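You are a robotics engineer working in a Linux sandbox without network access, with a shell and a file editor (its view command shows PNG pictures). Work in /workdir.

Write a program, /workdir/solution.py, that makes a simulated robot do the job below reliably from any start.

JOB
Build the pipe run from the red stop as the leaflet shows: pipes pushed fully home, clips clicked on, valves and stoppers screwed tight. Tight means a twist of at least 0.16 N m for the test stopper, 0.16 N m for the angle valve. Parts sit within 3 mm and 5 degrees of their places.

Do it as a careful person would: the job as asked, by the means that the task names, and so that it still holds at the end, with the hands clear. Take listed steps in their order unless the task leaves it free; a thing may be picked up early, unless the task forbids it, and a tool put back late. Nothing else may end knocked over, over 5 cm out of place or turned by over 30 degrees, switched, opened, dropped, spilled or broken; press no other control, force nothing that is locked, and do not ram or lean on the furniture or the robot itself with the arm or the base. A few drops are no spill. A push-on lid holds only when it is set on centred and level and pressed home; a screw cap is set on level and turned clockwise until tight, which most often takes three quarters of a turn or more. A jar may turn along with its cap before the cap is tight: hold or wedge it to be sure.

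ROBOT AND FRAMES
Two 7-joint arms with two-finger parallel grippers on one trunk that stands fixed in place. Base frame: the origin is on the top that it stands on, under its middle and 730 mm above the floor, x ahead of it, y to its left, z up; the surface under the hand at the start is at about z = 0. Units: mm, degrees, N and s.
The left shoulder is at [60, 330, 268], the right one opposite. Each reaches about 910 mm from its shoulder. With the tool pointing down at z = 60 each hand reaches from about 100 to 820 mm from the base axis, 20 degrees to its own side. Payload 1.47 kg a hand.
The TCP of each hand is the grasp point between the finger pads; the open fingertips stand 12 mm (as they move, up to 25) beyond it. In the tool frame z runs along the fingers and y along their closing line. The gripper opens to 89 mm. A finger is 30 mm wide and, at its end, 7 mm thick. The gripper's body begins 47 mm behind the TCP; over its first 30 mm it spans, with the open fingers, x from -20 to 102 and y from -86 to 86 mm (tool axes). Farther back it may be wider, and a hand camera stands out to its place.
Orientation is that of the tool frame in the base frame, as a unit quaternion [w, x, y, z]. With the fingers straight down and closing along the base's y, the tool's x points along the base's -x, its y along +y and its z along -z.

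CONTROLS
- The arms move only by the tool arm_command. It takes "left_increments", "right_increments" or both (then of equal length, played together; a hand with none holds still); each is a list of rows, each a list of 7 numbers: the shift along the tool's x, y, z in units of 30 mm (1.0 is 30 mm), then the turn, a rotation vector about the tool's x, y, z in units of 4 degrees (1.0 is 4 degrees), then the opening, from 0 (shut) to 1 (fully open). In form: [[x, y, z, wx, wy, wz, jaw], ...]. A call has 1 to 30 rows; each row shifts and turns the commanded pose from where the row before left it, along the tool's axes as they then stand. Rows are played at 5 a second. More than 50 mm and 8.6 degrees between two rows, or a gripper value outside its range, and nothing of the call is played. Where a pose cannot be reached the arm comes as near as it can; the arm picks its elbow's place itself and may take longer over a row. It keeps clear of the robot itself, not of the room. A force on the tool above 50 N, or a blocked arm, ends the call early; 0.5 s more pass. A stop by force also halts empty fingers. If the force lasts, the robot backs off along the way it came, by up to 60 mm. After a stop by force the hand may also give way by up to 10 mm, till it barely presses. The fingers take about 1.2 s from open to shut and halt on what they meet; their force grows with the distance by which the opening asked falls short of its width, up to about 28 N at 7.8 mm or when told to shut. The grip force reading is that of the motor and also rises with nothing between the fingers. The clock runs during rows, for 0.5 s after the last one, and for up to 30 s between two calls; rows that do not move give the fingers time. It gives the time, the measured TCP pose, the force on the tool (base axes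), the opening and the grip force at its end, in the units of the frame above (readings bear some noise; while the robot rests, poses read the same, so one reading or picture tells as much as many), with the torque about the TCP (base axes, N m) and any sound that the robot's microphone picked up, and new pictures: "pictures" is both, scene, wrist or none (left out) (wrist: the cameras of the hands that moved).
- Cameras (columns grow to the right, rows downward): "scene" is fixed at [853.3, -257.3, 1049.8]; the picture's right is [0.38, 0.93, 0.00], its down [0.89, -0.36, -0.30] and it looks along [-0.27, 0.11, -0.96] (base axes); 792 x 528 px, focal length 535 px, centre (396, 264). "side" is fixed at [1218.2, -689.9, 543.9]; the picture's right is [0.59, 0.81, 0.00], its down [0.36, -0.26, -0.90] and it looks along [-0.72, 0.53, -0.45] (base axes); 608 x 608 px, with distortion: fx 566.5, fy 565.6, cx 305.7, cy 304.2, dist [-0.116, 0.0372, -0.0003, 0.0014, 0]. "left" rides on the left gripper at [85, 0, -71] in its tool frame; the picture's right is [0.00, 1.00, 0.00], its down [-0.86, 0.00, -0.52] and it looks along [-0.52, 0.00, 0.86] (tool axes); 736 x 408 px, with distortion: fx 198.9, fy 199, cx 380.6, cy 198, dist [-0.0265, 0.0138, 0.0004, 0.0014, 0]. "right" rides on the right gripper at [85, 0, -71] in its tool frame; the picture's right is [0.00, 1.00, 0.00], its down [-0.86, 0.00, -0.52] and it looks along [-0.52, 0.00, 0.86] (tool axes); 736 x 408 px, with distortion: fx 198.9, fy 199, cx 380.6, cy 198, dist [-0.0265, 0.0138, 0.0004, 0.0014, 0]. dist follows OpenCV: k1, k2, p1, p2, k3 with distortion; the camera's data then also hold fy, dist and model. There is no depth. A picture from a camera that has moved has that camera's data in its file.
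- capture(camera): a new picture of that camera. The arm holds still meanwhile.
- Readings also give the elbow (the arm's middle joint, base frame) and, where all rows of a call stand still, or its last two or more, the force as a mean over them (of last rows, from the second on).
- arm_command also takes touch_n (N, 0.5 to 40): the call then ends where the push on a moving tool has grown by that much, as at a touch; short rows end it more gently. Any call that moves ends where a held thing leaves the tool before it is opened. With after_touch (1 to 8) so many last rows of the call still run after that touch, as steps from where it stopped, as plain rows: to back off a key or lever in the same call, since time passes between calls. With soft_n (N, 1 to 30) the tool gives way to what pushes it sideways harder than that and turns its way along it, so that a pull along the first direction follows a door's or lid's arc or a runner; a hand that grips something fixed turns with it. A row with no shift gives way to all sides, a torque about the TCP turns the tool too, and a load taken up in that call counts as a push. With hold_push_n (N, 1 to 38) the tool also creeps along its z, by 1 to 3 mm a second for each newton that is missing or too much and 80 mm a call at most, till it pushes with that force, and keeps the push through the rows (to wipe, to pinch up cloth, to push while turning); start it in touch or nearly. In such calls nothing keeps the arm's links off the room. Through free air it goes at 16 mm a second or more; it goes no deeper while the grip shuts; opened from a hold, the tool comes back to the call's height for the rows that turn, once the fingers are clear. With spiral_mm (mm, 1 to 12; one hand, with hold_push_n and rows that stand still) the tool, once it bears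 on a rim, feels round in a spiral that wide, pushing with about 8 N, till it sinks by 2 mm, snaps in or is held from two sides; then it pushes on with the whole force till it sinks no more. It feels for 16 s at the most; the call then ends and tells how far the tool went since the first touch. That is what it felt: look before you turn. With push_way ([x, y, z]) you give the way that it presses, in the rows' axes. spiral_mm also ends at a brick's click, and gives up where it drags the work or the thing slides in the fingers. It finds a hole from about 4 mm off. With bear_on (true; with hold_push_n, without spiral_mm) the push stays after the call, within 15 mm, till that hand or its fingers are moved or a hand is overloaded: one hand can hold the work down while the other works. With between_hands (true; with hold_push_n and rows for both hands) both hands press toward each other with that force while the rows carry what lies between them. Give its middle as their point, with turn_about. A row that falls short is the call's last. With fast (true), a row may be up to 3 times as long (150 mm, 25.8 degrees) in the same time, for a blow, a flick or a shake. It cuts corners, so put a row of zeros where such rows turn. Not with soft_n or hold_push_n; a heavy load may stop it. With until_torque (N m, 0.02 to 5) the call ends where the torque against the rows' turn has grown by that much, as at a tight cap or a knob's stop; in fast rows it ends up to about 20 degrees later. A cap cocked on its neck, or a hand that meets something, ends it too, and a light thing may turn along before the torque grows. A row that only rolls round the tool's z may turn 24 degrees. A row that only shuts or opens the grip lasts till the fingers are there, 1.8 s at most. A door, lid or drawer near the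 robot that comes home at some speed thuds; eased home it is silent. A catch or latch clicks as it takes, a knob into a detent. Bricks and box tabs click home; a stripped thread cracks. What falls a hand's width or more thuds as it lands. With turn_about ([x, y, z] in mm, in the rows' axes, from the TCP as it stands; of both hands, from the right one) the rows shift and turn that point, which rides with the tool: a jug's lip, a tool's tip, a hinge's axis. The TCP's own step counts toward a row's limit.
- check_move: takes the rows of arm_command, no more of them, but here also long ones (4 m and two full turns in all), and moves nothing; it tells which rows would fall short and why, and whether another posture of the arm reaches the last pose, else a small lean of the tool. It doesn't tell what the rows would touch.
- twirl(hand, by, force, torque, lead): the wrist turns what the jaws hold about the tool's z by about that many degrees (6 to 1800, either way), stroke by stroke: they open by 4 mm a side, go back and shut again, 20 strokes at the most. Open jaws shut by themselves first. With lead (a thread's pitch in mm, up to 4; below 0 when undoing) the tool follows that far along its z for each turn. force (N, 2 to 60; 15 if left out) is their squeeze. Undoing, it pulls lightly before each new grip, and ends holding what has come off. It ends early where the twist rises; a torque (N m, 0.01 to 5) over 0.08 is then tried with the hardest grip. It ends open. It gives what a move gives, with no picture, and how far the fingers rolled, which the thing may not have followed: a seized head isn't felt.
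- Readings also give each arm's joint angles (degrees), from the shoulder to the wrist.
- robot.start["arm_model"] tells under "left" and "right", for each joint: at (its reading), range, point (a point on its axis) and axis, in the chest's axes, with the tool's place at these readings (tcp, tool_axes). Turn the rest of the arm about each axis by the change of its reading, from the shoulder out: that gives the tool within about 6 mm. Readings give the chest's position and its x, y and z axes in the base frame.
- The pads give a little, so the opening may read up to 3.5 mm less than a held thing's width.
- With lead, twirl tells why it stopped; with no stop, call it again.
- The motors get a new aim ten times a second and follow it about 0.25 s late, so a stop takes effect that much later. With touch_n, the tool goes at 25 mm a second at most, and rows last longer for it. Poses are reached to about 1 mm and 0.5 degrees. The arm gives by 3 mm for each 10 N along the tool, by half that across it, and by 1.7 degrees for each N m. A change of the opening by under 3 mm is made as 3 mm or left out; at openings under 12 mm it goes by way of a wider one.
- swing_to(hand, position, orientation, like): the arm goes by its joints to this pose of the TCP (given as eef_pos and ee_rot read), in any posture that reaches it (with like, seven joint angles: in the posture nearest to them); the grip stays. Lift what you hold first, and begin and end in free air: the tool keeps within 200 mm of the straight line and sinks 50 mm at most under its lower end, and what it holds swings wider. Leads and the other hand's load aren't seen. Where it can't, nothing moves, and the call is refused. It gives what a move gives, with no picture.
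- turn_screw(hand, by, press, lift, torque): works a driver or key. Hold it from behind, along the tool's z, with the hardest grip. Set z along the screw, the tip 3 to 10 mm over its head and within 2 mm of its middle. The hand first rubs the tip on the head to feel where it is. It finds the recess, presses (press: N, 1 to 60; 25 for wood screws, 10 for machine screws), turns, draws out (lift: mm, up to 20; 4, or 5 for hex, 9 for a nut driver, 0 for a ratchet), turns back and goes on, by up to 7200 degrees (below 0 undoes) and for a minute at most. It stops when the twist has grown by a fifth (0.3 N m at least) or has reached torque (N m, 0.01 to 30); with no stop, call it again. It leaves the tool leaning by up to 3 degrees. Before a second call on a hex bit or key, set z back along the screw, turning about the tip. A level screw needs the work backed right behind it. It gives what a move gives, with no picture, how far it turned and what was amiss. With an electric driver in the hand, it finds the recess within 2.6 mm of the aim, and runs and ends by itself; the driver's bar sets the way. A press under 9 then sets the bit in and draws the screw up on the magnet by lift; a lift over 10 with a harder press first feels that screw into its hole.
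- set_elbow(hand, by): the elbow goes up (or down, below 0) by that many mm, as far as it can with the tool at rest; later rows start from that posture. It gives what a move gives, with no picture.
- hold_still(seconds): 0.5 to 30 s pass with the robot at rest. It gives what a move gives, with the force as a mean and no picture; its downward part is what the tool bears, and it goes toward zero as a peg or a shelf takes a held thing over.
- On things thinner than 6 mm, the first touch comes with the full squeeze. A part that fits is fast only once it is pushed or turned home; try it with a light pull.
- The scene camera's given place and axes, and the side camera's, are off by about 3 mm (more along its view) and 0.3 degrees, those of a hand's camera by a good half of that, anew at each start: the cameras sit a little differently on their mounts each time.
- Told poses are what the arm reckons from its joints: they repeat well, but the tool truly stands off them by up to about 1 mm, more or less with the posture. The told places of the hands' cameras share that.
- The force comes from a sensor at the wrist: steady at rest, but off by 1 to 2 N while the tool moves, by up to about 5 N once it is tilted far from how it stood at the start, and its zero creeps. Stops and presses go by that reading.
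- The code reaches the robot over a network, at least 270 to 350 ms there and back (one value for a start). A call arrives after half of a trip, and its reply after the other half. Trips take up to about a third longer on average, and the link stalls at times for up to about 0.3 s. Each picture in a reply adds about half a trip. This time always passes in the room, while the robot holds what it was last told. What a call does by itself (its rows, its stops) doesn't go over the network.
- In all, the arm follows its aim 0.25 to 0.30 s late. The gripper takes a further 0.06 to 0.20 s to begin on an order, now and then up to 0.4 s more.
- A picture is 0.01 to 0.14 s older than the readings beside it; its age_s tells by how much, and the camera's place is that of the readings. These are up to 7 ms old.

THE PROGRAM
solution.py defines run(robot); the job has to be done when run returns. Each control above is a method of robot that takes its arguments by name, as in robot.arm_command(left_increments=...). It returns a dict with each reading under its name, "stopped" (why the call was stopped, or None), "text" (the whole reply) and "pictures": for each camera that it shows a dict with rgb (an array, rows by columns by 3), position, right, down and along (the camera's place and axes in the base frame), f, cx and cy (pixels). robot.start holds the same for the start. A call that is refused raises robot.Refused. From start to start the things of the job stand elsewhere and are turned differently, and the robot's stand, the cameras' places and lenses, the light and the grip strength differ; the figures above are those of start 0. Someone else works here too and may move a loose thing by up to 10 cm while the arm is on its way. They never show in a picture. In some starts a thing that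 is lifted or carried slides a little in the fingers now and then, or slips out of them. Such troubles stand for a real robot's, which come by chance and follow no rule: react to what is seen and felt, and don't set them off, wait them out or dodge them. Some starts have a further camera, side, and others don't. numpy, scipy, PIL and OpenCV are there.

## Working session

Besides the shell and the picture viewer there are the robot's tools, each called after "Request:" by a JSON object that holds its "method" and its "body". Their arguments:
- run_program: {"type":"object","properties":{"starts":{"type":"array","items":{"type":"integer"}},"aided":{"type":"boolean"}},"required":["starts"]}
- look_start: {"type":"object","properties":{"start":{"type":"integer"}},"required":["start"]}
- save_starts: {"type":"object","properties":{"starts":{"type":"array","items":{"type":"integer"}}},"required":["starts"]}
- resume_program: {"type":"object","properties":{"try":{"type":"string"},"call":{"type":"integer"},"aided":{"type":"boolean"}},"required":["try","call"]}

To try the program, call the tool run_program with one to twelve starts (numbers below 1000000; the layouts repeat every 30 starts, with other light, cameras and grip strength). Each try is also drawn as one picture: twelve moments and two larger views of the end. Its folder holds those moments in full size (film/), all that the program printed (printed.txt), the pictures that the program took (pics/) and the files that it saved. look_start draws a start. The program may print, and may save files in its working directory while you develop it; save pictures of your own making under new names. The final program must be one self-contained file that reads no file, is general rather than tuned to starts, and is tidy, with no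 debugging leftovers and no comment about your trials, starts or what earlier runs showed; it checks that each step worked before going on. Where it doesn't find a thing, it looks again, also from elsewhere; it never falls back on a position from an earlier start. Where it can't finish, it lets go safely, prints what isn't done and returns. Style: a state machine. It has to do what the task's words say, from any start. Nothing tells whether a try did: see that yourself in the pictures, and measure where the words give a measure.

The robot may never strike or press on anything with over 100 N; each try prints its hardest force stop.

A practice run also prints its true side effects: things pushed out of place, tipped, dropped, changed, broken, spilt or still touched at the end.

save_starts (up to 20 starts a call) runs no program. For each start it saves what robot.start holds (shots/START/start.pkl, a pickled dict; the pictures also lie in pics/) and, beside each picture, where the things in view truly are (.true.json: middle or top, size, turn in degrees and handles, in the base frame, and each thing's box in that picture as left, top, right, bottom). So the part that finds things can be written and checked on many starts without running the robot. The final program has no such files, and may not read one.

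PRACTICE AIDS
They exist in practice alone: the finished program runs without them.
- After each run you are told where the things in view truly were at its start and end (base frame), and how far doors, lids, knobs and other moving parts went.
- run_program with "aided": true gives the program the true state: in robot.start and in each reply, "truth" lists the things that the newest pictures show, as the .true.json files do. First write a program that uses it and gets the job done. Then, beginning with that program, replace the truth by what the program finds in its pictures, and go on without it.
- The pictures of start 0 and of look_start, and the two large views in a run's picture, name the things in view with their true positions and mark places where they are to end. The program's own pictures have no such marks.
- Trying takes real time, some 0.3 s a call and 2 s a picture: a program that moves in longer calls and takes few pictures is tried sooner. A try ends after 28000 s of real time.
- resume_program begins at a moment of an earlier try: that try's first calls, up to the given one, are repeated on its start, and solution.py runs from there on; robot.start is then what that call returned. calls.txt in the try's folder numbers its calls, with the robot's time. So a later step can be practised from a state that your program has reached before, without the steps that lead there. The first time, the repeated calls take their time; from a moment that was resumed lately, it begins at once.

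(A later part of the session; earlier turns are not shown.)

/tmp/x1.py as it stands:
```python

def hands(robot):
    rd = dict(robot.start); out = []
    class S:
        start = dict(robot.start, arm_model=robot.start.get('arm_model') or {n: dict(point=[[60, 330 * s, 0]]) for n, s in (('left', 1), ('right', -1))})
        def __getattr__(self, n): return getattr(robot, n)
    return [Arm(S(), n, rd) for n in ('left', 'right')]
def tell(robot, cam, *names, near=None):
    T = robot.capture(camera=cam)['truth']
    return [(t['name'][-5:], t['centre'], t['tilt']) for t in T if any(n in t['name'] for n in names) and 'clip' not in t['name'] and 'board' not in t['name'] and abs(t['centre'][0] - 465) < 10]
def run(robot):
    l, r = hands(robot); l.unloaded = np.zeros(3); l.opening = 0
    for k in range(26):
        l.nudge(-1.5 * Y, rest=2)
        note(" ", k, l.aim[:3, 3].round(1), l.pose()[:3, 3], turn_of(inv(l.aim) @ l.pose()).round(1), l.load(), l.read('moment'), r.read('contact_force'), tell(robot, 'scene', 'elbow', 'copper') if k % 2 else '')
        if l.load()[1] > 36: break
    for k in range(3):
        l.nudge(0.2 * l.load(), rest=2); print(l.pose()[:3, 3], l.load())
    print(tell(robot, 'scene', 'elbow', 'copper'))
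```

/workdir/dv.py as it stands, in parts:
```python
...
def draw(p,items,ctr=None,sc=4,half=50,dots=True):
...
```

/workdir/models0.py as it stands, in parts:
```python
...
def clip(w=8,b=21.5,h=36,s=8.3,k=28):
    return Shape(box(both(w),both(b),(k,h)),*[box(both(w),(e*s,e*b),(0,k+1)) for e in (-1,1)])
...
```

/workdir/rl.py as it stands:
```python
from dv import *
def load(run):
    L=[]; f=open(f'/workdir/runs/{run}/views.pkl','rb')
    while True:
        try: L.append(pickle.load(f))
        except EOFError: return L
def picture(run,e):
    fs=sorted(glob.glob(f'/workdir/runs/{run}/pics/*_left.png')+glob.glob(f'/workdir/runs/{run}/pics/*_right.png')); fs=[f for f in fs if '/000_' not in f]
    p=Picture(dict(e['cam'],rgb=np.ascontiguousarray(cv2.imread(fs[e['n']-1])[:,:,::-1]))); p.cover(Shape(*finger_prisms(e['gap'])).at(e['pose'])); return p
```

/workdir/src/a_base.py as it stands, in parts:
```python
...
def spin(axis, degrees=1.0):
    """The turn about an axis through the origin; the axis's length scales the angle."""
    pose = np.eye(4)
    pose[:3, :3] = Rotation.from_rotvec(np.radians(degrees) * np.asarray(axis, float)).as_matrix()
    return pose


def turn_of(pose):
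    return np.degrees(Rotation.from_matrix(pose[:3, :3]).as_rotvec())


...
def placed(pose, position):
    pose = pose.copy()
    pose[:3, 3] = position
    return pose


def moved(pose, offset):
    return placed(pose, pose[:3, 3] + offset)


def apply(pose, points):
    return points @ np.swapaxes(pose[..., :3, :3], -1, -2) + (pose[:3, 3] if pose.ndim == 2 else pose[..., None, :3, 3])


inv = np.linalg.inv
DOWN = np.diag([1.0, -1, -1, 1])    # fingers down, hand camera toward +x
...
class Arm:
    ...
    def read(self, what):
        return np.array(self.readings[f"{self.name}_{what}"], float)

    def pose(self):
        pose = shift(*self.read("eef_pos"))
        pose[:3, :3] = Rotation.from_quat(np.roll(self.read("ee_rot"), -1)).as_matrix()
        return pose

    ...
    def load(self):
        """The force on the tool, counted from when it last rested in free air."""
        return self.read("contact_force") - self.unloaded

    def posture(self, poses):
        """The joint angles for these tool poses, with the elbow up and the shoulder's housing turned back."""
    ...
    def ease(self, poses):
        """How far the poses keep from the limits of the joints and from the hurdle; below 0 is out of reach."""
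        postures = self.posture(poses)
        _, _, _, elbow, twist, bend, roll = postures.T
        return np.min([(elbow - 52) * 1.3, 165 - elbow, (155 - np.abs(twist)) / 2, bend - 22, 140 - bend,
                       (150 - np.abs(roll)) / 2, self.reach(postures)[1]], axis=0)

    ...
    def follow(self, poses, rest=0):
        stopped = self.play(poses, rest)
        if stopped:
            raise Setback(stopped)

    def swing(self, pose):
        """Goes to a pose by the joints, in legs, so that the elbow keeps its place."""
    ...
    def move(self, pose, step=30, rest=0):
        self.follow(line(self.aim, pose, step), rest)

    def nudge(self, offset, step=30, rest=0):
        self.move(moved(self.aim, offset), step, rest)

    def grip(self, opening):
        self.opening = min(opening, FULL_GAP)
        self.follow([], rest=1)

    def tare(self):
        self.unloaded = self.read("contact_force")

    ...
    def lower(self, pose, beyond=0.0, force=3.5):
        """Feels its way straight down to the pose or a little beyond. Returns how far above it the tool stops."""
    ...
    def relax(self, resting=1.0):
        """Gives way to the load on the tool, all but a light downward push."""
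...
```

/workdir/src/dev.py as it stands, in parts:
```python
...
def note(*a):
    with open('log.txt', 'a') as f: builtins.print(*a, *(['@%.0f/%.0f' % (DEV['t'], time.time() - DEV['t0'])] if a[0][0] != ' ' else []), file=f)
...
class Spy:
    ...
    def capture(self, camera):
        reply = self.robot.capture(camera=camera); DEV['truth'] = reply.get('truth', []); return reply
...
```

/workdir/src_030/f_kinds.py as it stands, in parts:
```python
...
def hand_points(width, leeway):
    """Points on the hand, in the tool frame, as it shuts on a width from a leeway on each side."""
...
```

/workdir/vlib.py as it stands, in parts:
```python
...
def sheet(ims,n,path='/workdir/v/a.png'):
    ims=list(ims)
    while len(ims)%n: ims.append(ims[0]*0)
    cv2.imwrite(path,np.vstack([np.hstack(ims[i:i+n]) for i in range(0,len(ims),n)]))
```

Request:
{"method": "resume_program", "body": {"try": "031_start26", "call": 133, "aided": true}}

```text
start 26: the program ran to its end; ended at 295 s after 43 calls; force stops 0; side effects: run board is still touched; run pipe2 is still touched; picture: runs/033_start26/film.png
truly, at the start (base frame, mm): brass elbow middle [382.0, -111.0, 35.0], turned -12.0 degrees; copper pipe middle [560.0, -55.0, 27.0], turned 90.0 degrees; brass tee middle [635.0, -14.0, 35.0], turned 70.0 degrees; copper pipe middle [560.0, 80.0, 27.0], turned 90.0 degrees; brass tee middle [552.0, 499.0, 30.0], turned 121.0 degrees; copper pipe middle [560.0, 215.0, 27.0], turned 90.0 degrees; brass elbow middle [369.0, 327.0, 35.0], turned -91.0 degrees; pipe clip middle [673.0, 185.0, 20.0], turned -132.0 degrees; pipe clip middle [691.0, 242.0, 20.0], turned -148.0 degrees; pipe clip middle [595.0, 98.0, 20.0], turned -174.0 degrees;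 test stopper middle [564.0, -298.0, 26.0], turned 127.0 degrees; angle valve middle [451.0, -306.0, 25.0], turned -173.0 degrees; angle valve middle [421.0, 488.0, 19.0], turned 146.0 degrees; test stopper middle [518.0, 397.0, 26.0], turned 46.0 degrees; mounting rail middle [465.0, 80.0, 23.0], turned 90.0 degrees; pipe run job board middle [535.0, 80.0, 14.0], turned 90.0 degrees
truly, at the end (base frame, mm): brass elbow middle [466.0, -107.0, 41.0], turned 90.0 degrees; copper pipe middle [562.0, -56.0, 26.0], turned 90.0 degrees; brass tee middle [636.0, -15.0, 35.0], turned 70.0 degrees; copper pipe middle [466.0, -44.0, 36.0], turned -89.0 degrees; brass tee middle [552.0, 499.0, 30.0], turned 121.0 degrees; copper pipe middle [561.0, 214.0, 26.0], turned 90.0 degrees; brass elbow middle [369.0, 326.0, 35.0], turned -91.0 degrees; pipe clip middle [673.0, 184.0, 20.0], turned -42.0 degrees; pipe clip middle [692.0, 242.0, 20.0], turned -43.0 degrees; pipe clip middle [605.0, 151.0, 20.0], turned -35.0 degrees; test stopper middle [566.0, -299.0, 26.0], turned 127.0 degrees; angle valve middle [453.0, -307.0, 25.0], turned -172.0 degrees; angle valve middle [421.0, 487.0, 19.0], turned 147.0 degrees; test stopper middle [518.0, 396.0, 26.0], turned 46.0 degrees; mounting rail middle [466.0, 78.0, 23.0], turned 90.0 degrees; pipe run job board middle [536.0, 79.0, 14.0], turned 90.0 degrees
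[467.  -47.1  53.3] [ 0.7 15.7  2.5]
[465.6 -46.7  53.6] [ 2.6 10.  -1.1]
[465.4 -46.7  53.6] [ 2.2  8.1 -1.9]
[('elbow', [466.0, -107.0, 41.0], 4), (' pipe', [466.0, -44.0, 36.0], 6)]
```

```bash
cd /workdir; cat runs/033_start26/log.txt | cut -c1-220
```

```text
  0 [464.4 -27.4  55.3] [464.4 -26.4  55.3] [-0.2 -0.  -0. ] [-0.1  1.3  3.6] [-0.04 -0.04 -0.01] [-18.6  -0.2  29.6] 
  1 [464.4 -28.9  55.3] [464.6 -27.9  55.2] [-0.2  0.   0.2] [-0.1  1.4  3.5] [-0.06 -0.03 -0.01] [-18.4  -0.3  29.5] [('elbow', [465.0, -104.0, 39.0], 0), (' pipe', [465.0, -28.0, 36.0], 1)]
  2 [464.4 -30.4  55.3] [464.7 -29.5  55.1] [-0.2 -0.2  0.2] [0.  1.4 3.4] [-0.06 -0.02 -0.01] [-18.1  -0.2  29.4] 
  3 [464.4 -31.9  55.3] [464.7 -31.   55.2] [-0.2 -0.2  0.2] [-0.3  1.4  3.5] [-0.05 -0.06 -0.01] [-17.9  -0.2  29.3] [('elbow', [465.0, -104.0, 39.0], 0), (' pipe', [465.0, -32.0, 36.0], 1)]
  4 [464.4 -33.4  55.3] [464.7 -32.6  55.3] [-0.2 -0.2 -0. ] [-0.1  1.8  3.7] [-0.09 -0.03 -0.01] [-17.7  -0.1  29.1] 
  5 [464.4 -34.9  55.3] [464.6 -33.8  55.2] [-0.2 -0.2 -0. ] [0.  1.8 3.6] [-0.1  -0.02 -0.01] [-17.4  -0.1  29.1] [('elbow', [465.0, -104.0, 39.0], 0), (' pipe', [465.0, -34.0, 36.0], 1)]
  6 [464.4 -36.4  55.3] [465.  -35.   55.3] [-0.2 -0.2 -0. ] [-0.1  2.7  3.8] [-0.08  0.01 -0.01] [-17.3  -0.1  29.1] 
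  7 [464.4 -37.9  55.3] [465.3 -35.2  55.3] [-0.2 -0.3 -0.1] [-1.3  5.2  4.9] [-0.04 -0.01 -0.03] [-17.1  -0.3  28.8] [('elbow', [465.0, -105.0, 39.0], 0), (' pipe', [465.0, -36.0, 36.0], 1)]
  8 [464.4 -39.4  55.3] [465.4 -35.3  55.3] [-0.2 -0.3 -0.1] [-0.8  6.8  5.1] [-0.05 -0.01 -0.04] [-16.8  -0.1  28.7] 
  9 [464.4 -40.9  55.3] [465.4 -35.5  55.3] [-0.2 -0.4 -0.2] [-1.7  8.6  6.2] [-0.01  0.   -0.05] [-16.5   0.   28.6] [('elbow', [465.0, -105.0, 39.0], 0), (' pipe', [466.0, -36.0, 36.0], 1)]
  10 [464.4 -42.4  55.3] [465.6 -35.6  55.4] [-0.3 -0.5 -0.2] [-3.3 12.   7.8] [ 0.02  0.02 -0.1 ] [-16.3  -0.1  28.3] 
  11 [464.4 -43.9  55.3] [465.8 -35.7  55.4] [-0.4 -0.6 -0.2] [-4.  13.9  8.7] [ 0.    0.06 -0.11] [-16.    0.1  28.4] [('elbow', [466.0, -105.0, 39.0], 0), (' pipe', [466.0, -36.0, 36.0], 1)]
  12 [464.4 -45.4  55.3] [466.2 -35.9  55.3] [-0.6 -0.7 -0.2] [-4.7 15.5  9.9] [ 0.01  0.09 -0.13] [-15.7   0.   28.2] 
  13 [464.4 -46.9  55.3] [466.4 -36.   55.3] [-0.6 -0.9 -0.3] [-4.7 18.3 10.8] [ 0.05  0.06 -0.13] [-15.6  -0.1  28.2] [('elbow', [466.0, -105.0, 39.0], 0), (' pipe', [466.0, -36.0, 36.0], 1)]
  14 [464.4 -48.4  55.3] [466.6 -36.3  55.1] [-0.6 -1.1 -0.3] [-5.1 19.6 11.3] [ 0.1   0.09 -0.13] [-15.3  -0.1  27.8] 
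  15 [464.4 -49.9  55.3] [466.4 -40.5  54.9] [-0.5 -0.8 -0.2] [-3.2 14.9  8.4] [ 0.03  0.11 -0.14] [-15.   -0.1  27.8] [('elbow', [467.0, -106.0, 39.0], 1), (' pipe', [467.0, -40.0, 36.0], 2)]
  16 [464.4 -51.4  55.3] [466.6 -40.6  54.9] [-0.6 -0.9 -0.2] [-4.8 18.5  9.7] [ 0.04  0.06 -0.2 ] [-14.7  -0.1  27.6] 
  17 [464.4 -52.9  55.3] [466.7 -40.9  54.9] [-0.5 -1.  -0.2] [-5.4 19.7 10.8] [ 0.11  0.07 -0.21] [-14.6   0.1  27.5] [('elbow', [467.0, -106.0, 40.0], 1), (' pipe', [467.0, -41.0, 36.0], 2)]
  18 [464.4 -54.4  55.3] [466.8 -41.2  54.8] [-0.5 -1.1 -0.3] [-4.7 20.8 10.7] [ 0.13  0.04 -0.2 ] [-14.3  -0.1  27.3] 
  19 [464.4 -55.9  55.3] [466.8 -41.9  54.9] [-0.6 -1.2 -0.3] [-4.4 21.5  9.6] [ 0.12  0.04 -0.18] [-14.   -0.1  27.3] [('elbow', [467.0, -106.0, 40.0], 2), (' pipe', [467.0, -42.0, 36.0], 2)]
  20 [464.4 -57.4  55.3] [466.9 -42.4  54.8] [-0.6 -1.3 -0.3] [-5.  22.9 10.3] [ 0.17  0.07 -0.19] [-13.7  -0.2  27.2] 
  21 [464.4 -58.9  55.3] [466.9 -43.4  54.5] [-0.6 -1.5 -0.3] [-5.3 24.  10.6] [ 0.21  0.12 -0.21] [-13.4  -0.2  27. ] [('elbow', [467.0, -106.0, 40.0], 2), (' pipe', [467.0, -43.0, 36.0], 3)]
  22 [464.4 -60.4  55.3] [466.9 -45.3  54. ] [-0.6 -1.5 -0.3] [-5.8 24.  10.3] [ 0.21  0.08 -0.22] [-13.3  -0.2  27. ] 
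  23 [464.4 -61.9  55.3] [467.  -45.5  54. ] [-0.6 -1.5 -0.3] [-5.7 24.7 10. ] [ 0.24  0.08 -0.25] [-13.1  -0.3  26.7] [('elbow', [467.0, -107.0, 41.0], 4), (' pipe', [467.0, -44.0, 36.0], 5)]
  24 [464.4 -63.4  55.3] [467.1 -45.8  53.9] [-0.7 -1.7 -0.3] [-6.2 26.2 10.8] [ 0.32  0.14 -0.28] [-12.6  -0.3  26.8] 
  25 [464.4 -64.9  55.3] [467.4 -47.1  53.3] [-0.9 -2.  -0.3] [-6.9 27.7 11. ] [ 0.4  0.1 -0.3] [-12.6  -0.4  26.5] [('elbow', [468.0, -107.0, 41.0], 4), (' pipe', [467.0, -44.0, 36.0], 5)]
```

```bash
cd /workdir; python - <<'E'
s=open('/tmp/x1.py').read()
s=s[:s.index('def run(robot):')]
open('/tmp/x0.py','w').write(s)
s+='''
def run(robot):
    l, r = hands(robot); l.unloaded = r.unloaded = np.zeros(3); l.opening = r.opening = 0
    for k in range(6):
        f = r.load(); r.nudge(np.array([0.25 * f[0], 0.25 * f[1], 0.25 * (f[2] - 28)]), rest=1); note(' r', r.pose()[:3, 3], r.load())
    for k in range(40):
        f = l.load(); l.nudge(np.array([0.25 * f[0], -1.5, 0.25 * (f[2] - 0.5 - BIAS * f[1])]), rest=1)
        note(' ', k, l.aim[:3, 3].round(1), l.pose()[:3, 3], l.load(), l.read('moment'), r.load(), tell(robot, 'scene', 'elbow', 'copper') if k % 3 == 0 else '')
        if l.load()[1] > 28: break
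    l.relax()
    print(tell(robot, 'scene', 'elbow', 'copper'))
BIAS = 0.0
'''
open('/tmp/x1.py','w').write(s)
E
./mk /tmp/x1.py
```

```text
(no output)
```

Request:
{"method": "resume_program", "body": {"try": "031_start26", "call": 133, "aided": true}}

```text
start 26: the program ran to its end; ended at 324 s after 69 calls; force stops 0; side effects: run board is still touched; run pipe2 is still touched; picture: runs/034_start26/film.png
truly, at the start (base frame, mm): brass elbow middle [382.0, -111.0, 35.0], turned -12.0 degrees; copper pipe middle [560.0, -55.0, 27.0], turned 90.0 degrees; brass tee middle [635.0, -14.0, 35.0], turned 70.0 degrees; copper pipe middle [560.0, 80.0, 27.0], turned 90.0 degrees; brass tee middle [552.0, 499.0, 30.0], turned 121.0 degrees; copper pipe middle [560.0, 215.0, 27.0], turned 90.0 degrees; brass elbow middle [369.0, 327.0, 35.0], turned -91.0 degrees; pipe clip middle [673.0, 185.0, 20.0], turned -132.0 degrees; pipe clip middle [691.0, 242.0, 20.0], turned -148.0 degrees; pipe clip middle [595.0, 98.0, 20.0], turned -174.0 degrees; test stopper middle [564.0, -298.0, 26.0], turned 127.0 degrees; angle valve middle [451.0, -306.0, 25.0], turned -173.0 degrees; angle valve middle [421.0, 488.0, 19.0], turned 146.0 degrees; test stopper middle [518.0, 397.0, 26.0], turned 46.0 degrees; mounting rail middle [465.0, 80.0, 23.0], turned 90.0 degrees; pipe run job board middle [535.0, 80.0, 14.0], turned 90.0 degrees
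truly, at the end (base frame, mm): brass elbow middle [463.0, -126.0, 55.0], turned 91.0 degrees; copper pipe middle [561.0, -56.0, 26.0], turned 90.0 degrees; brass tee middle [635.0, -15.0, 35.0], turned 70.0 degrees; copper pipe middle [463.0, -72.0, 92.0], turned -89.0 degrees; brass tee middle [552.0, 499.0, 30.0], turned 121.0 degrees; copper pipe middle [560.0, 214.0, 26.0], turned 90.0 degrees; brass elbow middle [369.0, 326.0, 35.0], turned -91.0 degrees; pipe clip middle [672.0, 184.0, 20.0], turned -50.0 degrees; pipe clip middle [691.0, 241.0, 20.0], turned -51.0 degrees; pipe clip middle [604.0, 151.0, 20.0], turned -43.0 degrees; test stopper middle [564.0, -300.0, 26.0], turned 127.0 degrees; angle valve middle [451.0, -307.0, 25.0], turned -172.0 degrees; angle valve middle [421.0, 487.0, 19.0], turned 147.0 degrees; test stopper middle [518.0, 395.0, 26.0], turned 46.0 degrees; mounting rail middle [465.0, 78.0, 23.0], turned 90.0 degrees; pipe run job board middle [535.0, 79.0, 14.0], turned 90.0 degrees
[('elbow', [463.0, -126.0, 55.0], 47), (' pipe', [463.0, -72.0, 92.0], 32)]
```

```bash
cd /workdir; cat runs/034_start26/log.txt | cut -c1-220
```

```text
 r [ 675.5 -290.    36.2] [-5.1  0.2 22.2]
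 r [ 675.4 -290.    36.2] [-4.4 -0.6 24.2]
 r [ 675.4 -290.    36.3] [-3.2  0.3 24.9]
 r [ 675.3 -290.    36.3] [-0.3 -0.6 23.6]
 r [ 675.3 -290.    36.3] [-2.5  0.4 26.9]
 r [ 675.2 -290.    36.4] [ 0.1 -0.5 26. ]
  0 [464.4 -27.4  56. ] [464.6 -27.   55. ] [-0.1  1.2  2.6] [-0.06 -0.01 -0.01] [ 0.  -0.4 26. ] [('elbow', [465.0, -104.0, 39.0], 0), (' pipe', [465.0, -27.0, 36.0], 1)]
  1 [464.4 -28.9  56.5] [463.7 -29.   55.5] [-0.2  1.3  2.7] [-0.08 -0.02 -0.02] [ 0.  -0.3 26. ] 
  2 [464.4 -30.4  57. ] [463.8 -30.1  55.2] [-0.1  0.2  0. ] [-0.03 -0.02 -0.01] [ 0.  -0.3 26. ] 
  3 [464.3 -31.9  56.9] [464.2 -31.5  55.5] [-0.2  0.3 -0.1] [-0.04 -0.04 -0.02] [-0.1 -0.3 26.1] [('elbow', [465.0, -104.0, 39.0], 0), (' pipe', [464.0, -32.0, 36.0], 1)]
  4 [464.3 -33.4  56.8] [464.3 -33.8  55.6] [-0.3  0.2 -0.2] [-0.02 -0.05 -0.02] [-0.1 -0.3 26.1] 
  5 [464.2 -34.9  56.6] [464.6 -34.4  55.3] [0.  1.  0.8] [-0.08 -0.01 -0.02] [ 0.  -0.3 26.1] 
  6 [464.2 -36.4  56.7] [464.6 -35.   55.4] [-0.3  3.5  1.1] [-0.06  0.   -0.01] [ 0.  -0.2 26. ] [('elbow', [465.0, -104.0, 39.0], 0), (' pipe', [465.0, -35.0, 36.0], 1)]
  7 [464.1 -37.9  56.8] [464.5 -35.2  55.5] [-0.1  5.3  1.5] [-0.03 -0.02  0.  ] [ 0.  -0.2 25.9] 
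  8 [464.1 -39.4  57.1] [464.6 -35.4  55.5] [-0.8  7.4  2.1] [-0.08 -0.03 -0.02] [ 0.1 -0.3 25.9] 
  9 [463.9 -40.9  57.5] [464.7 -35.5  55.5] [-1.9  9.2  2.9] [-0.05 -0.04 -0.05] [ 0.  -0.3 26. ] [('elbow', [465.0, -105.0, 39.0], 0), (' pipe', [465.0, -36.0, 36.0], 1)]
  10 [463.4 -42.4  58.1] [464.7 -35.7  55.9] [-1.6 11.4  2.8] [ 0.05 -0.05 -0.03] [-0.1 -0.2 26. ] 
  11 [463.  -43.9  58.6] [464.7 -35.8  56. ] [-1.9 12.9  3.5] [ 0.09 -0.03 -0.05] [ 0.  -0.3 25.9] 
  12 [462.6 -45.4  59.4] [464.  -38.8  57.6] [-0.1 10.2  2.7] [ 0.03  0.01 -0.02] [ 0.  -0.1 25.8] [('elbow', [465.0, -106.0, 40.0], 3), (' pipe', [464.0, -39.0, 38.0], 1)]
  13 [462.5 -46.9  60. ] [464.1 -39.1  57.7] [-1.4 12.5  3.5] [ 0.06 -0.01 -0.06] [ 0.  -0.3 25.9] 
  14 [462.2 -48.4  60.7] [464.1 -39.5  58.2] [-0.9 14.   4. ] [ 0.05 -0.04 -0.04] [ 0.1 -0.3 25.9] 
  15 [462.  -49.9  61.6] [464.2 -40.5  59.2] [-1.3 15.3  4.6] [ 0.07  0.   -0.06] [ 0.1 -0.3 25.9] [('elbow', [465.0, -107.0, 41.0], 5), (' pipe', [464.0, -41.0, 40.0], 1)]
  16 [461.6 -51.4  62.6] [464.4 -41.8  61.7] [-1.  15.9  5.5] [ 0.03 -0.03 -0.03] [ 0.1 -0.3 26. ] 
  17 [461.4 -52.9  63.8] [464.4 -42.9  63. ] [-1.6 18.   7. ] [ 0.    0.01 -0.07] [ 0.3 -0.3 25.9] 
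  18 [461.  -54.4  65.5] [464.5 -44.6  65.7] [-1.7 16.5  7.3] [ 0.03  0.01 -0.07] [ 0.2 -0.3 25.8] [('elbow', [465.0, -110.0, 44.0], 14), (' pipe', [465.0, -45.0, 46.0], 1)]
  19 [460.6 -55.9  67.2] [464.2 -45.4  66.5] [-0.6 17.7  6.2] [ 0.17 -0.01 -0.05] [ 0.1 -0.4 25.7] 
  20 [460.4 -57.4  68.6] [464.2 -45.7  67.2] [ 0.6 18.1  5.4] [ 0.29  0.05 -0.02] [ 0.2 -0.1 25.7] 
  21 [460.6 -58.9  69.8] [464.2 -46.   67.6] [ 0.  19.6  5.4] [ 0.37  0.05 -0.03] [ 0.2  0.  25.8] [('elbow', [465.0, -111.0, 45.0], 16), (' pipe', [464.0, -46.0, 48.0], 1)]
  22 [460.6 -60.4  71. ] [464.2 -46.5  68. ] [-0.4 20.8  4.9] [ 0.49  0.05 -0.05] [ 0.3 -0.2 25.8] 
  23 [460.4 -61.9  72.1] [464.3 -46.8  68.5] [-1.  22.5  5. ] [ 0.57  0.07 -0.09] [ 0.2 -0.1 25.8] 
  24 [460.2 -63.4  73.3] [464.5 -47.4  69.1] [-1.1 23.1  5.1] [ 0.61  0.03 -0.11] [ 0.3 -0.2 25.8] [('elbow', [465.0, -112.0, 45.0], 17), (' pipe', [464.0, -47.0, 50.0], 2)]
  25 [459.9 -64.9  74.4] [464.3 -48.3  70.6] [-0.5 23.8  5.2] [ 0.67 -0.05 -0.1 ] [ 0.3 -0.4 25.8] 
  26 [459.8 -66.4  75.6] [464.3 -49.6  72.3] [-0.9 24.7  6.1] [ 0.68 -0.02 -0.1 ] [ 0.3 -0.5 25.7] 
  27 [459.6 -67.9  77. ] [464.3 -51.3  74.3] [-1.3 24.7  7.3] [ 0.67  0.01 -0.1 ] [ 0.3 -0.4 25.6] [('elbow', [465.0, -114.0, 46.0], 22), (' pipe', [464.0, -49.0, 56.0], 6)]
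  28 [459.2 -69.4  78.7] [464.4 -54.   77.1] [-0.7 24.   7.6] [ 0.63 -0.02 -0.08] [ 0.3 -0.5 25.7] 
  29 [459.1 -70.9  80.5] [464.4 -54.3  78. ] [-0.6 24.9  6.2] [ 0.63 -0.07 -0.07] [ 0.4 -0.6 25.7] 
  30 [458.9 -72.4  81.9] [464.5 -54.7  78.5] [-1.1 26.6  6.5] [ 0.64 -0.05 -0.09] [ 0.4 -0.7 25.6] [('elbow', [465.0, -116.0, 47.0], 25), (' pipe', [464.0, -52.0, 60.0], 9)]
  31 [458.6 -73.9  83.4] [464.3 -55.8  79.2] [-1.2 27.3  6.3] [ 0.6  -0.06 -0.07] [ 0.3 -0.5 25.6] 
  32 [458.4 -75.4  84.8] [464.1 -57.3  81.4] [ 0.5 25.9  6.3] [ 0.67 -0.02 -0.02] [ 0.3 -0.6 25.8] 
  33 [458.5 -76.9  86.3] [464.3 -59.8  84.3] [ 0.3 25.2  7.3] [ 0.65 -0.03 -0.02] [ 0.4 -0.8 25.6] [('elbow', [465.0, -118.0, 49.0], 30), (' pipe', [464.0, -55.0, 68.0], 14)]
  34 [458.6 -78.4  88. ] [464.4 -61.9  86.6] [-1.2 24.8  8.3] [ 0.61 -0.03 -0.04] [ 0.5 -0.9 25.7] 
  35 [458.2 -79.9  90. ] [464.1 -65.2  89.8] [ 0.1 23.2  9.1] [ 0.61 -0.05 -0.01] [ 0.4 -0.8 25.5] 
  36 [458.3 -81.4  92.1] [464.2 -67.7  92.4] [-0.3 21.2  9.2] [ 0.58 -0.08  0.  ] [ 0.6 -1.  25.3] [('elbow', [465.0, -121.0, 51.0], 38), (' pipe', [464.0, -62.0, 79.0], 23)]
  37 [458.2 -82.9  94.3] [464.2 -70.1  95.2] [ 0.  20.6  9.5] [ 0.51 -0.01 -0.03] [ 0.3 -0.8 25.8] 
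  38 [458.2 -84.4  96.5] [464.1 -73.3  98. ] [ 0.7 17.7  9.4] [ 0.5  -0.03  0.02] [ 0.5 -1.  25.5] 
  39 [458.4 -85.9  98.8] [463.9 -75.8 100.5] [ 1.  15.2  9. ] [ 0.49 -0.12  0.03] [ 0.5 -1.  25.6] [('elbow', [465.0, -125.0, 54.0], 48), (' pipe', [464.0, -71.0, 91.0], 32)]
```

```bash
cd /workdir; awk '/^FIND pipe 3/{p=1} p' runs/030_start26/log.txt | grep -v "^  parts\|in hand slid\|^SURVEY\|^RECOVER\|^PLAN\|^PICK\|^CARRY\|^SET_\|^DRIVE\|hardest\|stops so" | cut -c1-150 | head -64; echo;  awk '/^FIND elbow 2/{p=1} p' runs/030_start3/log.txt | grep "hop\|verify\|measure\|landed\|firm" | cut -c1-150 | head -30
```

```text
FIND pipe 3 @474/514
  recognise copper pipe plain 1.15 ev 502  #52 at [562.  80.  27.] err [ 0.5 -0.1  1.1] tilt 14/8
FIND pipe 3 @485/524
  hop clip left cost 2.3 final False width 43 lean 0 -> 0 [-18.   0.  28.] to [660. 141.  20.]
  hover plain 0.95 [-0.2 -0.2 -0. ] leeway 6.0 #53 at [596.  98.  21.] err [ 0.6 -0.3  1.1] tilt 90/90
  gap 42.8 [0.1 0.1 0.6] 27.1
  in hand firm plain 0.76 ev 133 [-0.  -0.1  0.1] [ 0.  -0.1 -0.1] #54 at [667. 124.  77.] err [-0.4 -0.8  0.7] tilt 90/90
  target moved [-0.2 -0.5  0.5]
  landed 0.2 [ 0.3 -0.1  0.3] [ 0.3 -0.1]
FIND pipe 3 @523/559
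  recognise copper pipe plain 1.16 ev 505  #57 at [561.  80.  27.] err [ 0.3 -0.2  0.6] tilt 33/8
  hop pipe right cost 1.7 final True width 15 lean 0 -> 0 [ 0.  0. 20.] to [466. 188.  37.]
  hover plain 1.11 [-0.7  0.6 -0. ] leeway 6.0 #58 at [561.  80.  27.] err [-0.4  0.4  0.5] tilt 0/8
  gap 14.8 [-0.3  0.  -0.2] 27.8
  in hand firm plain 1.09 ev 87 [-0.2  0.  -0.1] [ 0.  -0.5 -0.2] #59 at [465. 209.  81.] err [-0.6  0.   0.3] tilt 1/9
  target moved [-0.5 -0.  -0.6]
  landed 0.4 [ 0.1 -0.4  0.9] [ 0.7 -0.7]
  brace [674. 451.  37.] [-19.2  -0.9  29.6]
  pushed from 21.6 to -0.7 True [ 2.1  3.2 -0.1] (0, 0)
VERIFY pipe 3 @610/664
  measure tee [48.2  0.3 16.6] #62 at [465. 128.  40.] err [-0.6  0.1  1. ] tilt 0/0
  verify plain 1.24 [14.9  1.5  2.3] [-0.1 -1.5  0.5] #62 at [464. 203.  39.] err [-0.2 15.   1.7] tilt 2/13
SETBACK the pipe is not home @619/674
FIND pipe 3 @631/685
  recognise copper pipe plain 0.94 ev 411  #65 at [464. 202.  38.] err [ 0.4 14.3  1.3] tilt 1/13
  hop pipe right cost 2.9 final True width 15 lean 0 -> 0 [ 0.  0. 20.] to [466. 188.  36.]
  hover plain 0.72 [-0.3 -1.3  0. ] leeway 6.0 #66 at [464. 201.  38.] err [ 0.1 13.   1.4] tilt 0/13
  gap 14.8 [ 0.3 -0.1 -0.1] 27.7
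  brace [676. 450.  37.] [-20.9  -1.   30.1]
  pushed from 12.8 to 12.2 True [ 1.8  2.5 -0.5] (0, 0)
  pushed from 12.6 to 11.8 True [ 1.3  3.  -0.3] (1.2, 0)
  pushed from 13.3 to 11.9 True [1.5 2.5 0. ] (-1.2, 0)
  pushed from 12.3 to 11.6 True [1.4 2.6 0.6] (0, 1.5)
  pushed from 12.4 to 11.5 True [1.  3.1 0.3] (0, -1)
VERIFY pipe 3 @744/874
  measure tee [48.4  0.5 16.2] #69 at [467. 128.  40.] err [-0.   0.2  0.9] tilt 0/0
  verify plain 0.76 [0.2 1.4 0.9] [ 0.2  3.1 -0.1] #69 at [466. 188.  38.] err [ 0.9  0.4 -0.3] tilt 3/11
FIND elbow 2 @753/884
  recognise brass elbow plain 1.10 ev 1051  #72 at [370. 327.  36.] err [-0.6  0.   0.9] tilt 0/0
  hop elbow left cost 2.4 final True width 27 lean 30 -> 30 [-8.  0. 54.] to [467. 249.  18.]
  hover plain 1.21 [0.4 0.7 0.1] leeway 6.0 #73 at [371. 328.  36.] err [-0.3  0.8  0.9] tilt 0/0
  gap 26.9 [-0.4 -0.2  0.2] 27.7
  in hand firm plain 1.18 ev 228 [0.2 0.  0.2] [ 0.  -0.3 -0.1] #74 at [467. 265.  93.] err [0.1 1.1 0.5] tilt 0/0
  target moved [ 0.2  3.1 -0.9]
  landed -0.1 [0.2 0.2 1.3] [0.4 0. ]
  pushed from 22.7 to 14.8 True [ 0.1  1.7 -0.3] (0, 0)
  pushed from 21.9 to 14.6 True [0.  1.7 0.8] (1.2, 0)
  pushed from 21.2 to 14.7 True [-0.1  1.2  0.5] (-1.2, 0)
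  pushed from 22.1 to 14.1 True [0.  0.7 0.2] (0, 1.5)
  pushed from 22.6 to 14.6 True [0.  1.1 1.1] (0, -1)
VERIFY elbow 2 @837/983
  verify plain 1.05 [19.  -0.3  0.3] [-0.1 -0.1  0.3] #77 at [468. 261.  40.] err [ 0.5 -0.5  1.1] tilt 0/0
SETBACK the elbow is not home @848/996
FIND elbow 2 @857/1005
  recognise brass elbow plain 1.00 ev 923  #80 at [468. 260.  40.] err [ 0.5 -0.6  0.9] tilt 0/0
  hop elbow left cost 3.8 final True width 27 lean 15 -> 15 [ 4.  0. 56.] to [468. 248.  17.]
  hover plain 0.89 [-0.2 -0.5 -0.1] leeway 6.0 #81 at [468. 260.  40.] err [ 0.2 -1.1  0.8] tilt 0/0
  gap 26.9 [ 0.4 -0.2 -0.1] 28.2
  in hand firm plain 0.80 ev 115 [-0.  -0.1  0.3] [ 0.1 -0.3 -0.2] #82 at [468. 264.  93.] err [ 0.3 -1.3  0.5] tilt 0/0
  target moved [-0.  -0.1  0.5]
  landed -0.6 [0.1 0.1 1.3] [0.4 0.6]
  pushed from 23.3 to 17.1 True [0.4 1.8 1.2] (0, 0)
  pushed from 22.6 to 17.1 True [0.3 1.9 1.3] (1.2, 0)
  pushed from 21.6 to 16.8 True [-0.2  0.6  1.6] (-1.2, 0)

  hop elbow left cost 1.9 final True width 27 lean 15 -> 15 [ 4.  0. 56.] to [467. 148.  17.]
  in hand firm plain 1.07 ev 212 [-0.  -0.1  0. ] [0.1 0.1 0. ] #78 at [466. 165.  93.] err [ 1.1 -1.2  1.6] tilt 0/0
  landed 0.2 [0.1 0.  1. ] [-0.1 -1. ]
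  verify plain 1.04 [13.6  0.3  0.4] [-0.   0.2 -0.5] #81 at [467. 155.  40.] err [ 1.8 -0.7  1.4] tilt 0/0
  hop elbow right cost 2.8 final True width 27 lean 0 -> 0 [ 0.  0. 56.] to [467. 147.  17.]
  verify plain 0.90 [12.5  0.7  0. ] [-0.3 -0.6  0.4] #88 at [466. 155.  40.] err [ 0.8 -0.3  0.7] tilt 0/0
  hop elbow right cost 3.2 final True width 27 lean 0 -> 0 [ 0.  0. 56.] to [467. 148.  17.]
  verify plain 0.84 [11.9 -1.  -0. ] [ 0.6 -0.7 -0.4] #95 at [467. 154.  39.] err [1.4 0.  0.4] tilt 1/0
  hop elbow right cost 2.1 final True width 27 lean 0 -> 0 [ 0.  0. 56.] to [467. 148.  17.]
  verify plain 0.60 [12.2 -1.4 -0. ] [ 2.9  4.6 -0.6] #102 at [467. 152.  39.] err [ 0.8  0.4 -2. ] tilt 6/8
```

```bash
cd /workdir; export OMP_NUM_THREADS=1 OPENBLAS_NUM_THREADS=1; python - <<'E'
from rl import *
run='030_start26'; L=load(run); ims=[]
for n in (61,62,69,74,76,77):
    e=L[n-1]; p=picture(run,e)
    print(n,[(t['name'][-5:],t['centre'],t['tilt'],t.get('yaw')) for t in e['truth'] if ('copper' in t['name'] or 'brass' in t['name']) and abs(t['centre'][0]-466)<8 and t['centre'][1]>100])
    ims.append(draw(p,[],ctr=(466,205,36),sc=3,half=100))
sheet(ims,3)
E
awk '/^FIND pipe 3/{p=1} p' runs/030_start26/log.txt | grep  "pushed\|verify\|measure" | cut -c1-150 | sed -n 17,40p
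```

```text
61 [(' pipe', [464.0, 188.0, 37.0], 13, 91.0), ('s tee', [466.0, 128.0, 39.0], 0, 91.0)]
62 [(' pipe', [464.0, 188.0, 37.0], 13, 91.0), ('s tee', [466.0, 128.0, 39.0], 0, 91.0)]
69 [(' pipe', [465.0, 188.0, 38.0], 11, 91.0), ('s tee', [467.0, 128.0, 39.0], 0, 91.0)]
74 [(' pipe', [465.0, 188.0, 38.0], 11, 91.0), ('s tee', [467.0, 128.0, 39.0], 0, 91.0), ('elbow', [467.0, 264.0, 92.0], 0, -90.0)]
76 [(' pipe', [466.0, 188.0, 37.0], 11, 91.0), ('s tee', [468.0, 128.0, 39.0], 0, 91.0), ('elbow', [468.0, 261.0, 39.0], 0, -90.0)]
77 [(' pipe', [466.0, 188.0, 37.0], 11, 91.0), ('s tee', [468.0, 128.0, 39.0], 0, 91.0), ('elbow', [468.0, 261.0, 39.0], 0, -90.0)]
  pushed from 23.3 to 17.1 True [0.4 1.8 1.2] (0, 0)
  pushed from 22.6 to 17.1 True [0.3 1.9 1.3] (1.2, 0)
  pushed from 21.6 to 16.8 True [-0.2  0.6  1.6] (-1.2, 0)
  pushed from 23.6 to 17.1 True [-0.6  0.8  0.6] (0, 1.5)
  pushed from 20.9 to 17.0 True [-0.4  1.6  1.4] (0, -1)
  verify plain 1.06 [18.6 -0.2  0.4] [-0.1 -0.3  0.4] #85 at [469. 260.  40.] err [ 0.6 -0.   0.7] tilt 0/0
  pushed from 22.6 to -0.5 True [0.1 1.5 1.3] (0, 0)
  verify plain 1.03 [1.8 0.  0.5] [-0. -0. -0.] #93 at [468. 243.  40.] err [-0.1  0.1  0.6] tilt 0/0
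  pushed from 0.9 to -1.0 True [0.1 1.5 0.6] (0, 0)
  verify plain 0.95 [0.7 0.4 0.7] [ 0.2  0.1 -0.8] #100 at [467. 242.  40.] err [0.4 0.2 0.7] tilt 0/0
  verify plain 0.67 [-0.1 -0.6  0.3] [-0.9 -0.2  0.3] #111 at [468. -50.  35.] err [1.1 0.6 0.8] tilt 1/0
  ! left the left upper arm leant on something, up to 50 N | hardest press of base, trunk or arm so far: 69 N | stops so far: 1 | stopped in row 17 (l
SETBACK stopped in row 17 (left hand): the arm was blocked (upper arm on something outside); the commanded pose is now the measured one @1240/1405
  verify plain 0.71 [-0.2  0.2  0. ] [0.5 0.8 0.3] #129 at [468.  69.  34.] err [-0.1 -0.2  0.5] tilt 1/0
  verify plain 0.73 [-0.5 -0.2 -0.2] [0.  1.  1.7] #137 at [468. 189.  34.] err [ 0.5 -0.2  0.1] tilt 1/0
  measure tee [-71.1  -0.6  17.2] #147 at [469.   8.  40.] err [0.9 0.1 1.2] tilt 0/0
  measure tee [-70.5  -0.4  16.2] #150 at [468.  10.  40.] err [0.3 0.9 1.3] tilt 0/0
  verify plain 0.96 [-0.3  0.7  0. ] [ 0.2 -0.  88.1] #150 at [464.  10.  84.] err [-1.9  3.7  1.2] tilt 0/0
```

View /workdir/v/a.png

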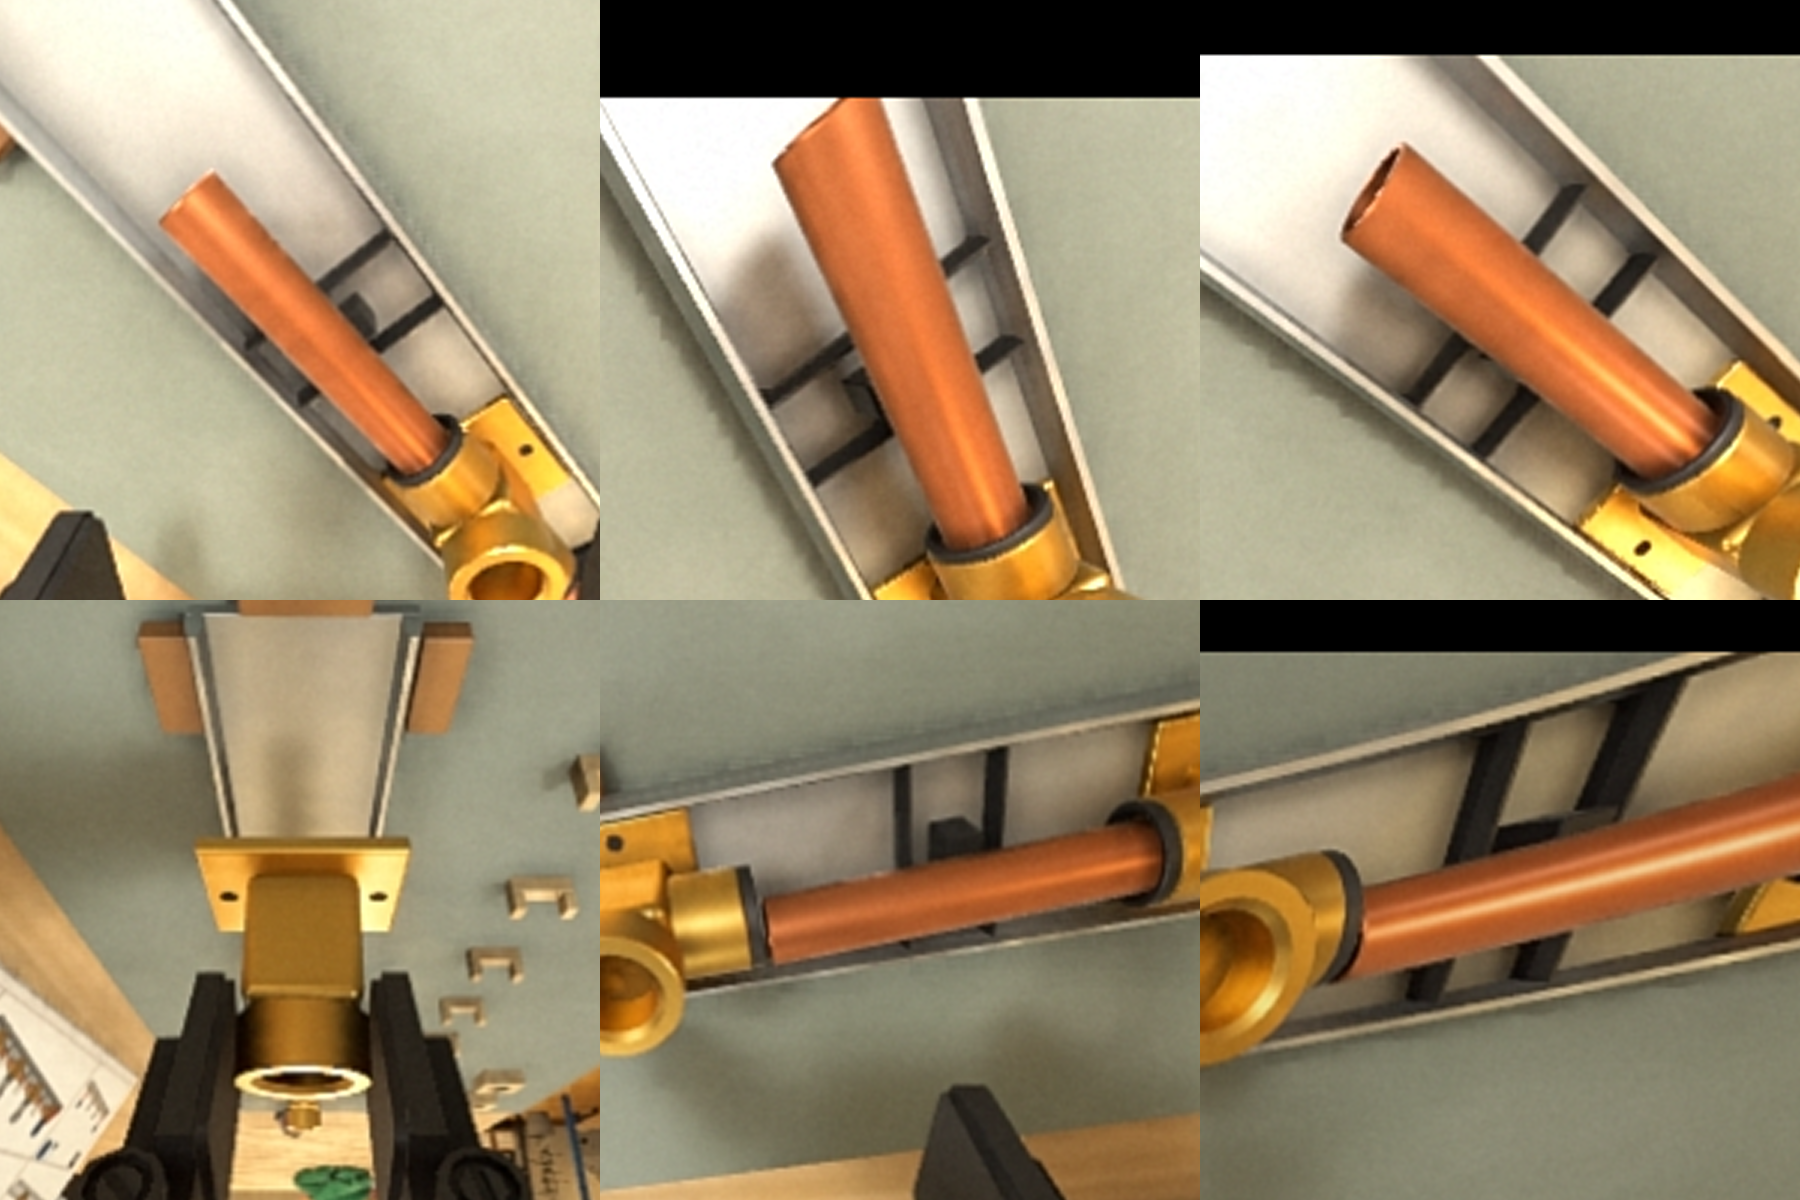

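```bash
cd /workdir; grep -n "22[0-5]\.[0-9] s" runs/031_start26/calls.txt; cp /tmp/x0.py /tmp/x1.py; cat >> /tmp/x1.py <<'E'

def run(robot):
    l, r = hands(robot); l.unloaded = r.unloaded = np.zeros(3); l.opening = 0
    r.grip(0)
    want = l.pose()
    top = np.array([465, -109.5 + 2, 62.0]); best = None
    for flip in (0, 180):
        turn = spin(X, 45) @ spin(Z, 90 + flip) @ DOWN
        pts = apply(turn, hand_points(0, 0)); low = pts[pts[:, 2] < pts[:, 2].min() + 0.1].mean(0)
        tool = placed(turn, top - low); note(' ', flip, tool[:3, 2].round(2), tool[:3, 0].round(2), r.ease(tool[None]), r.posture(tool).round(), apply(tool, hand_points(0, 0))[:, 1].max())
        if tool[1, 0] < 0: best = tool
    note(' left', want[:3, 0], apply(want, hand_points(15, 0))[:, 1].min())
    r.swing(moved(best, (0, -30, 60))); r.move(moved(best, 20 * Z), rest=1); r.tare()
    note(' landed', r.lower(best, beyond=9), r.load())
    for k in range(9):
        f = r.load(); r.nudge(np.clip(0.25 * (f - 30 * Z), -2.5, 2.5), rest=1); note(' r', r.pose()[:3, 3], r.load())
    robot.capture(camera='scene')
    for k in range(45):
        f = l.load(); l.follow([moved(l.aim @ spin(0.5 * turn_of(inv(l.pose()) @ want)), np.array([0.25 * f[0], -1.5, 0.25 * (f[2] - 1)]))], rest=1)
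        note(' ', k, l.aim[:3, 3].round(1), l.pose()[:3, 3], l.load(), l.read('moment'), r.load(), tell(robot, 'scene', 'elbow', 'copper') if k % 3 == 0 else '')
        if l.load()[1] > 33: break
    l.relax(); note(' ', l.pose()[:3, 3], l.load())
    l.grip(25); l.nudge(40 * Z); r.nudge(40 * Z)
    print(tell(robot, 'scene', 'elbow', 'copper'))
E
./mk /tmp/x1.py
```

```text
123:123 220.2 s arm_command
124:124 223.3 s arm_command
125:125 225.8 s arm_command
```

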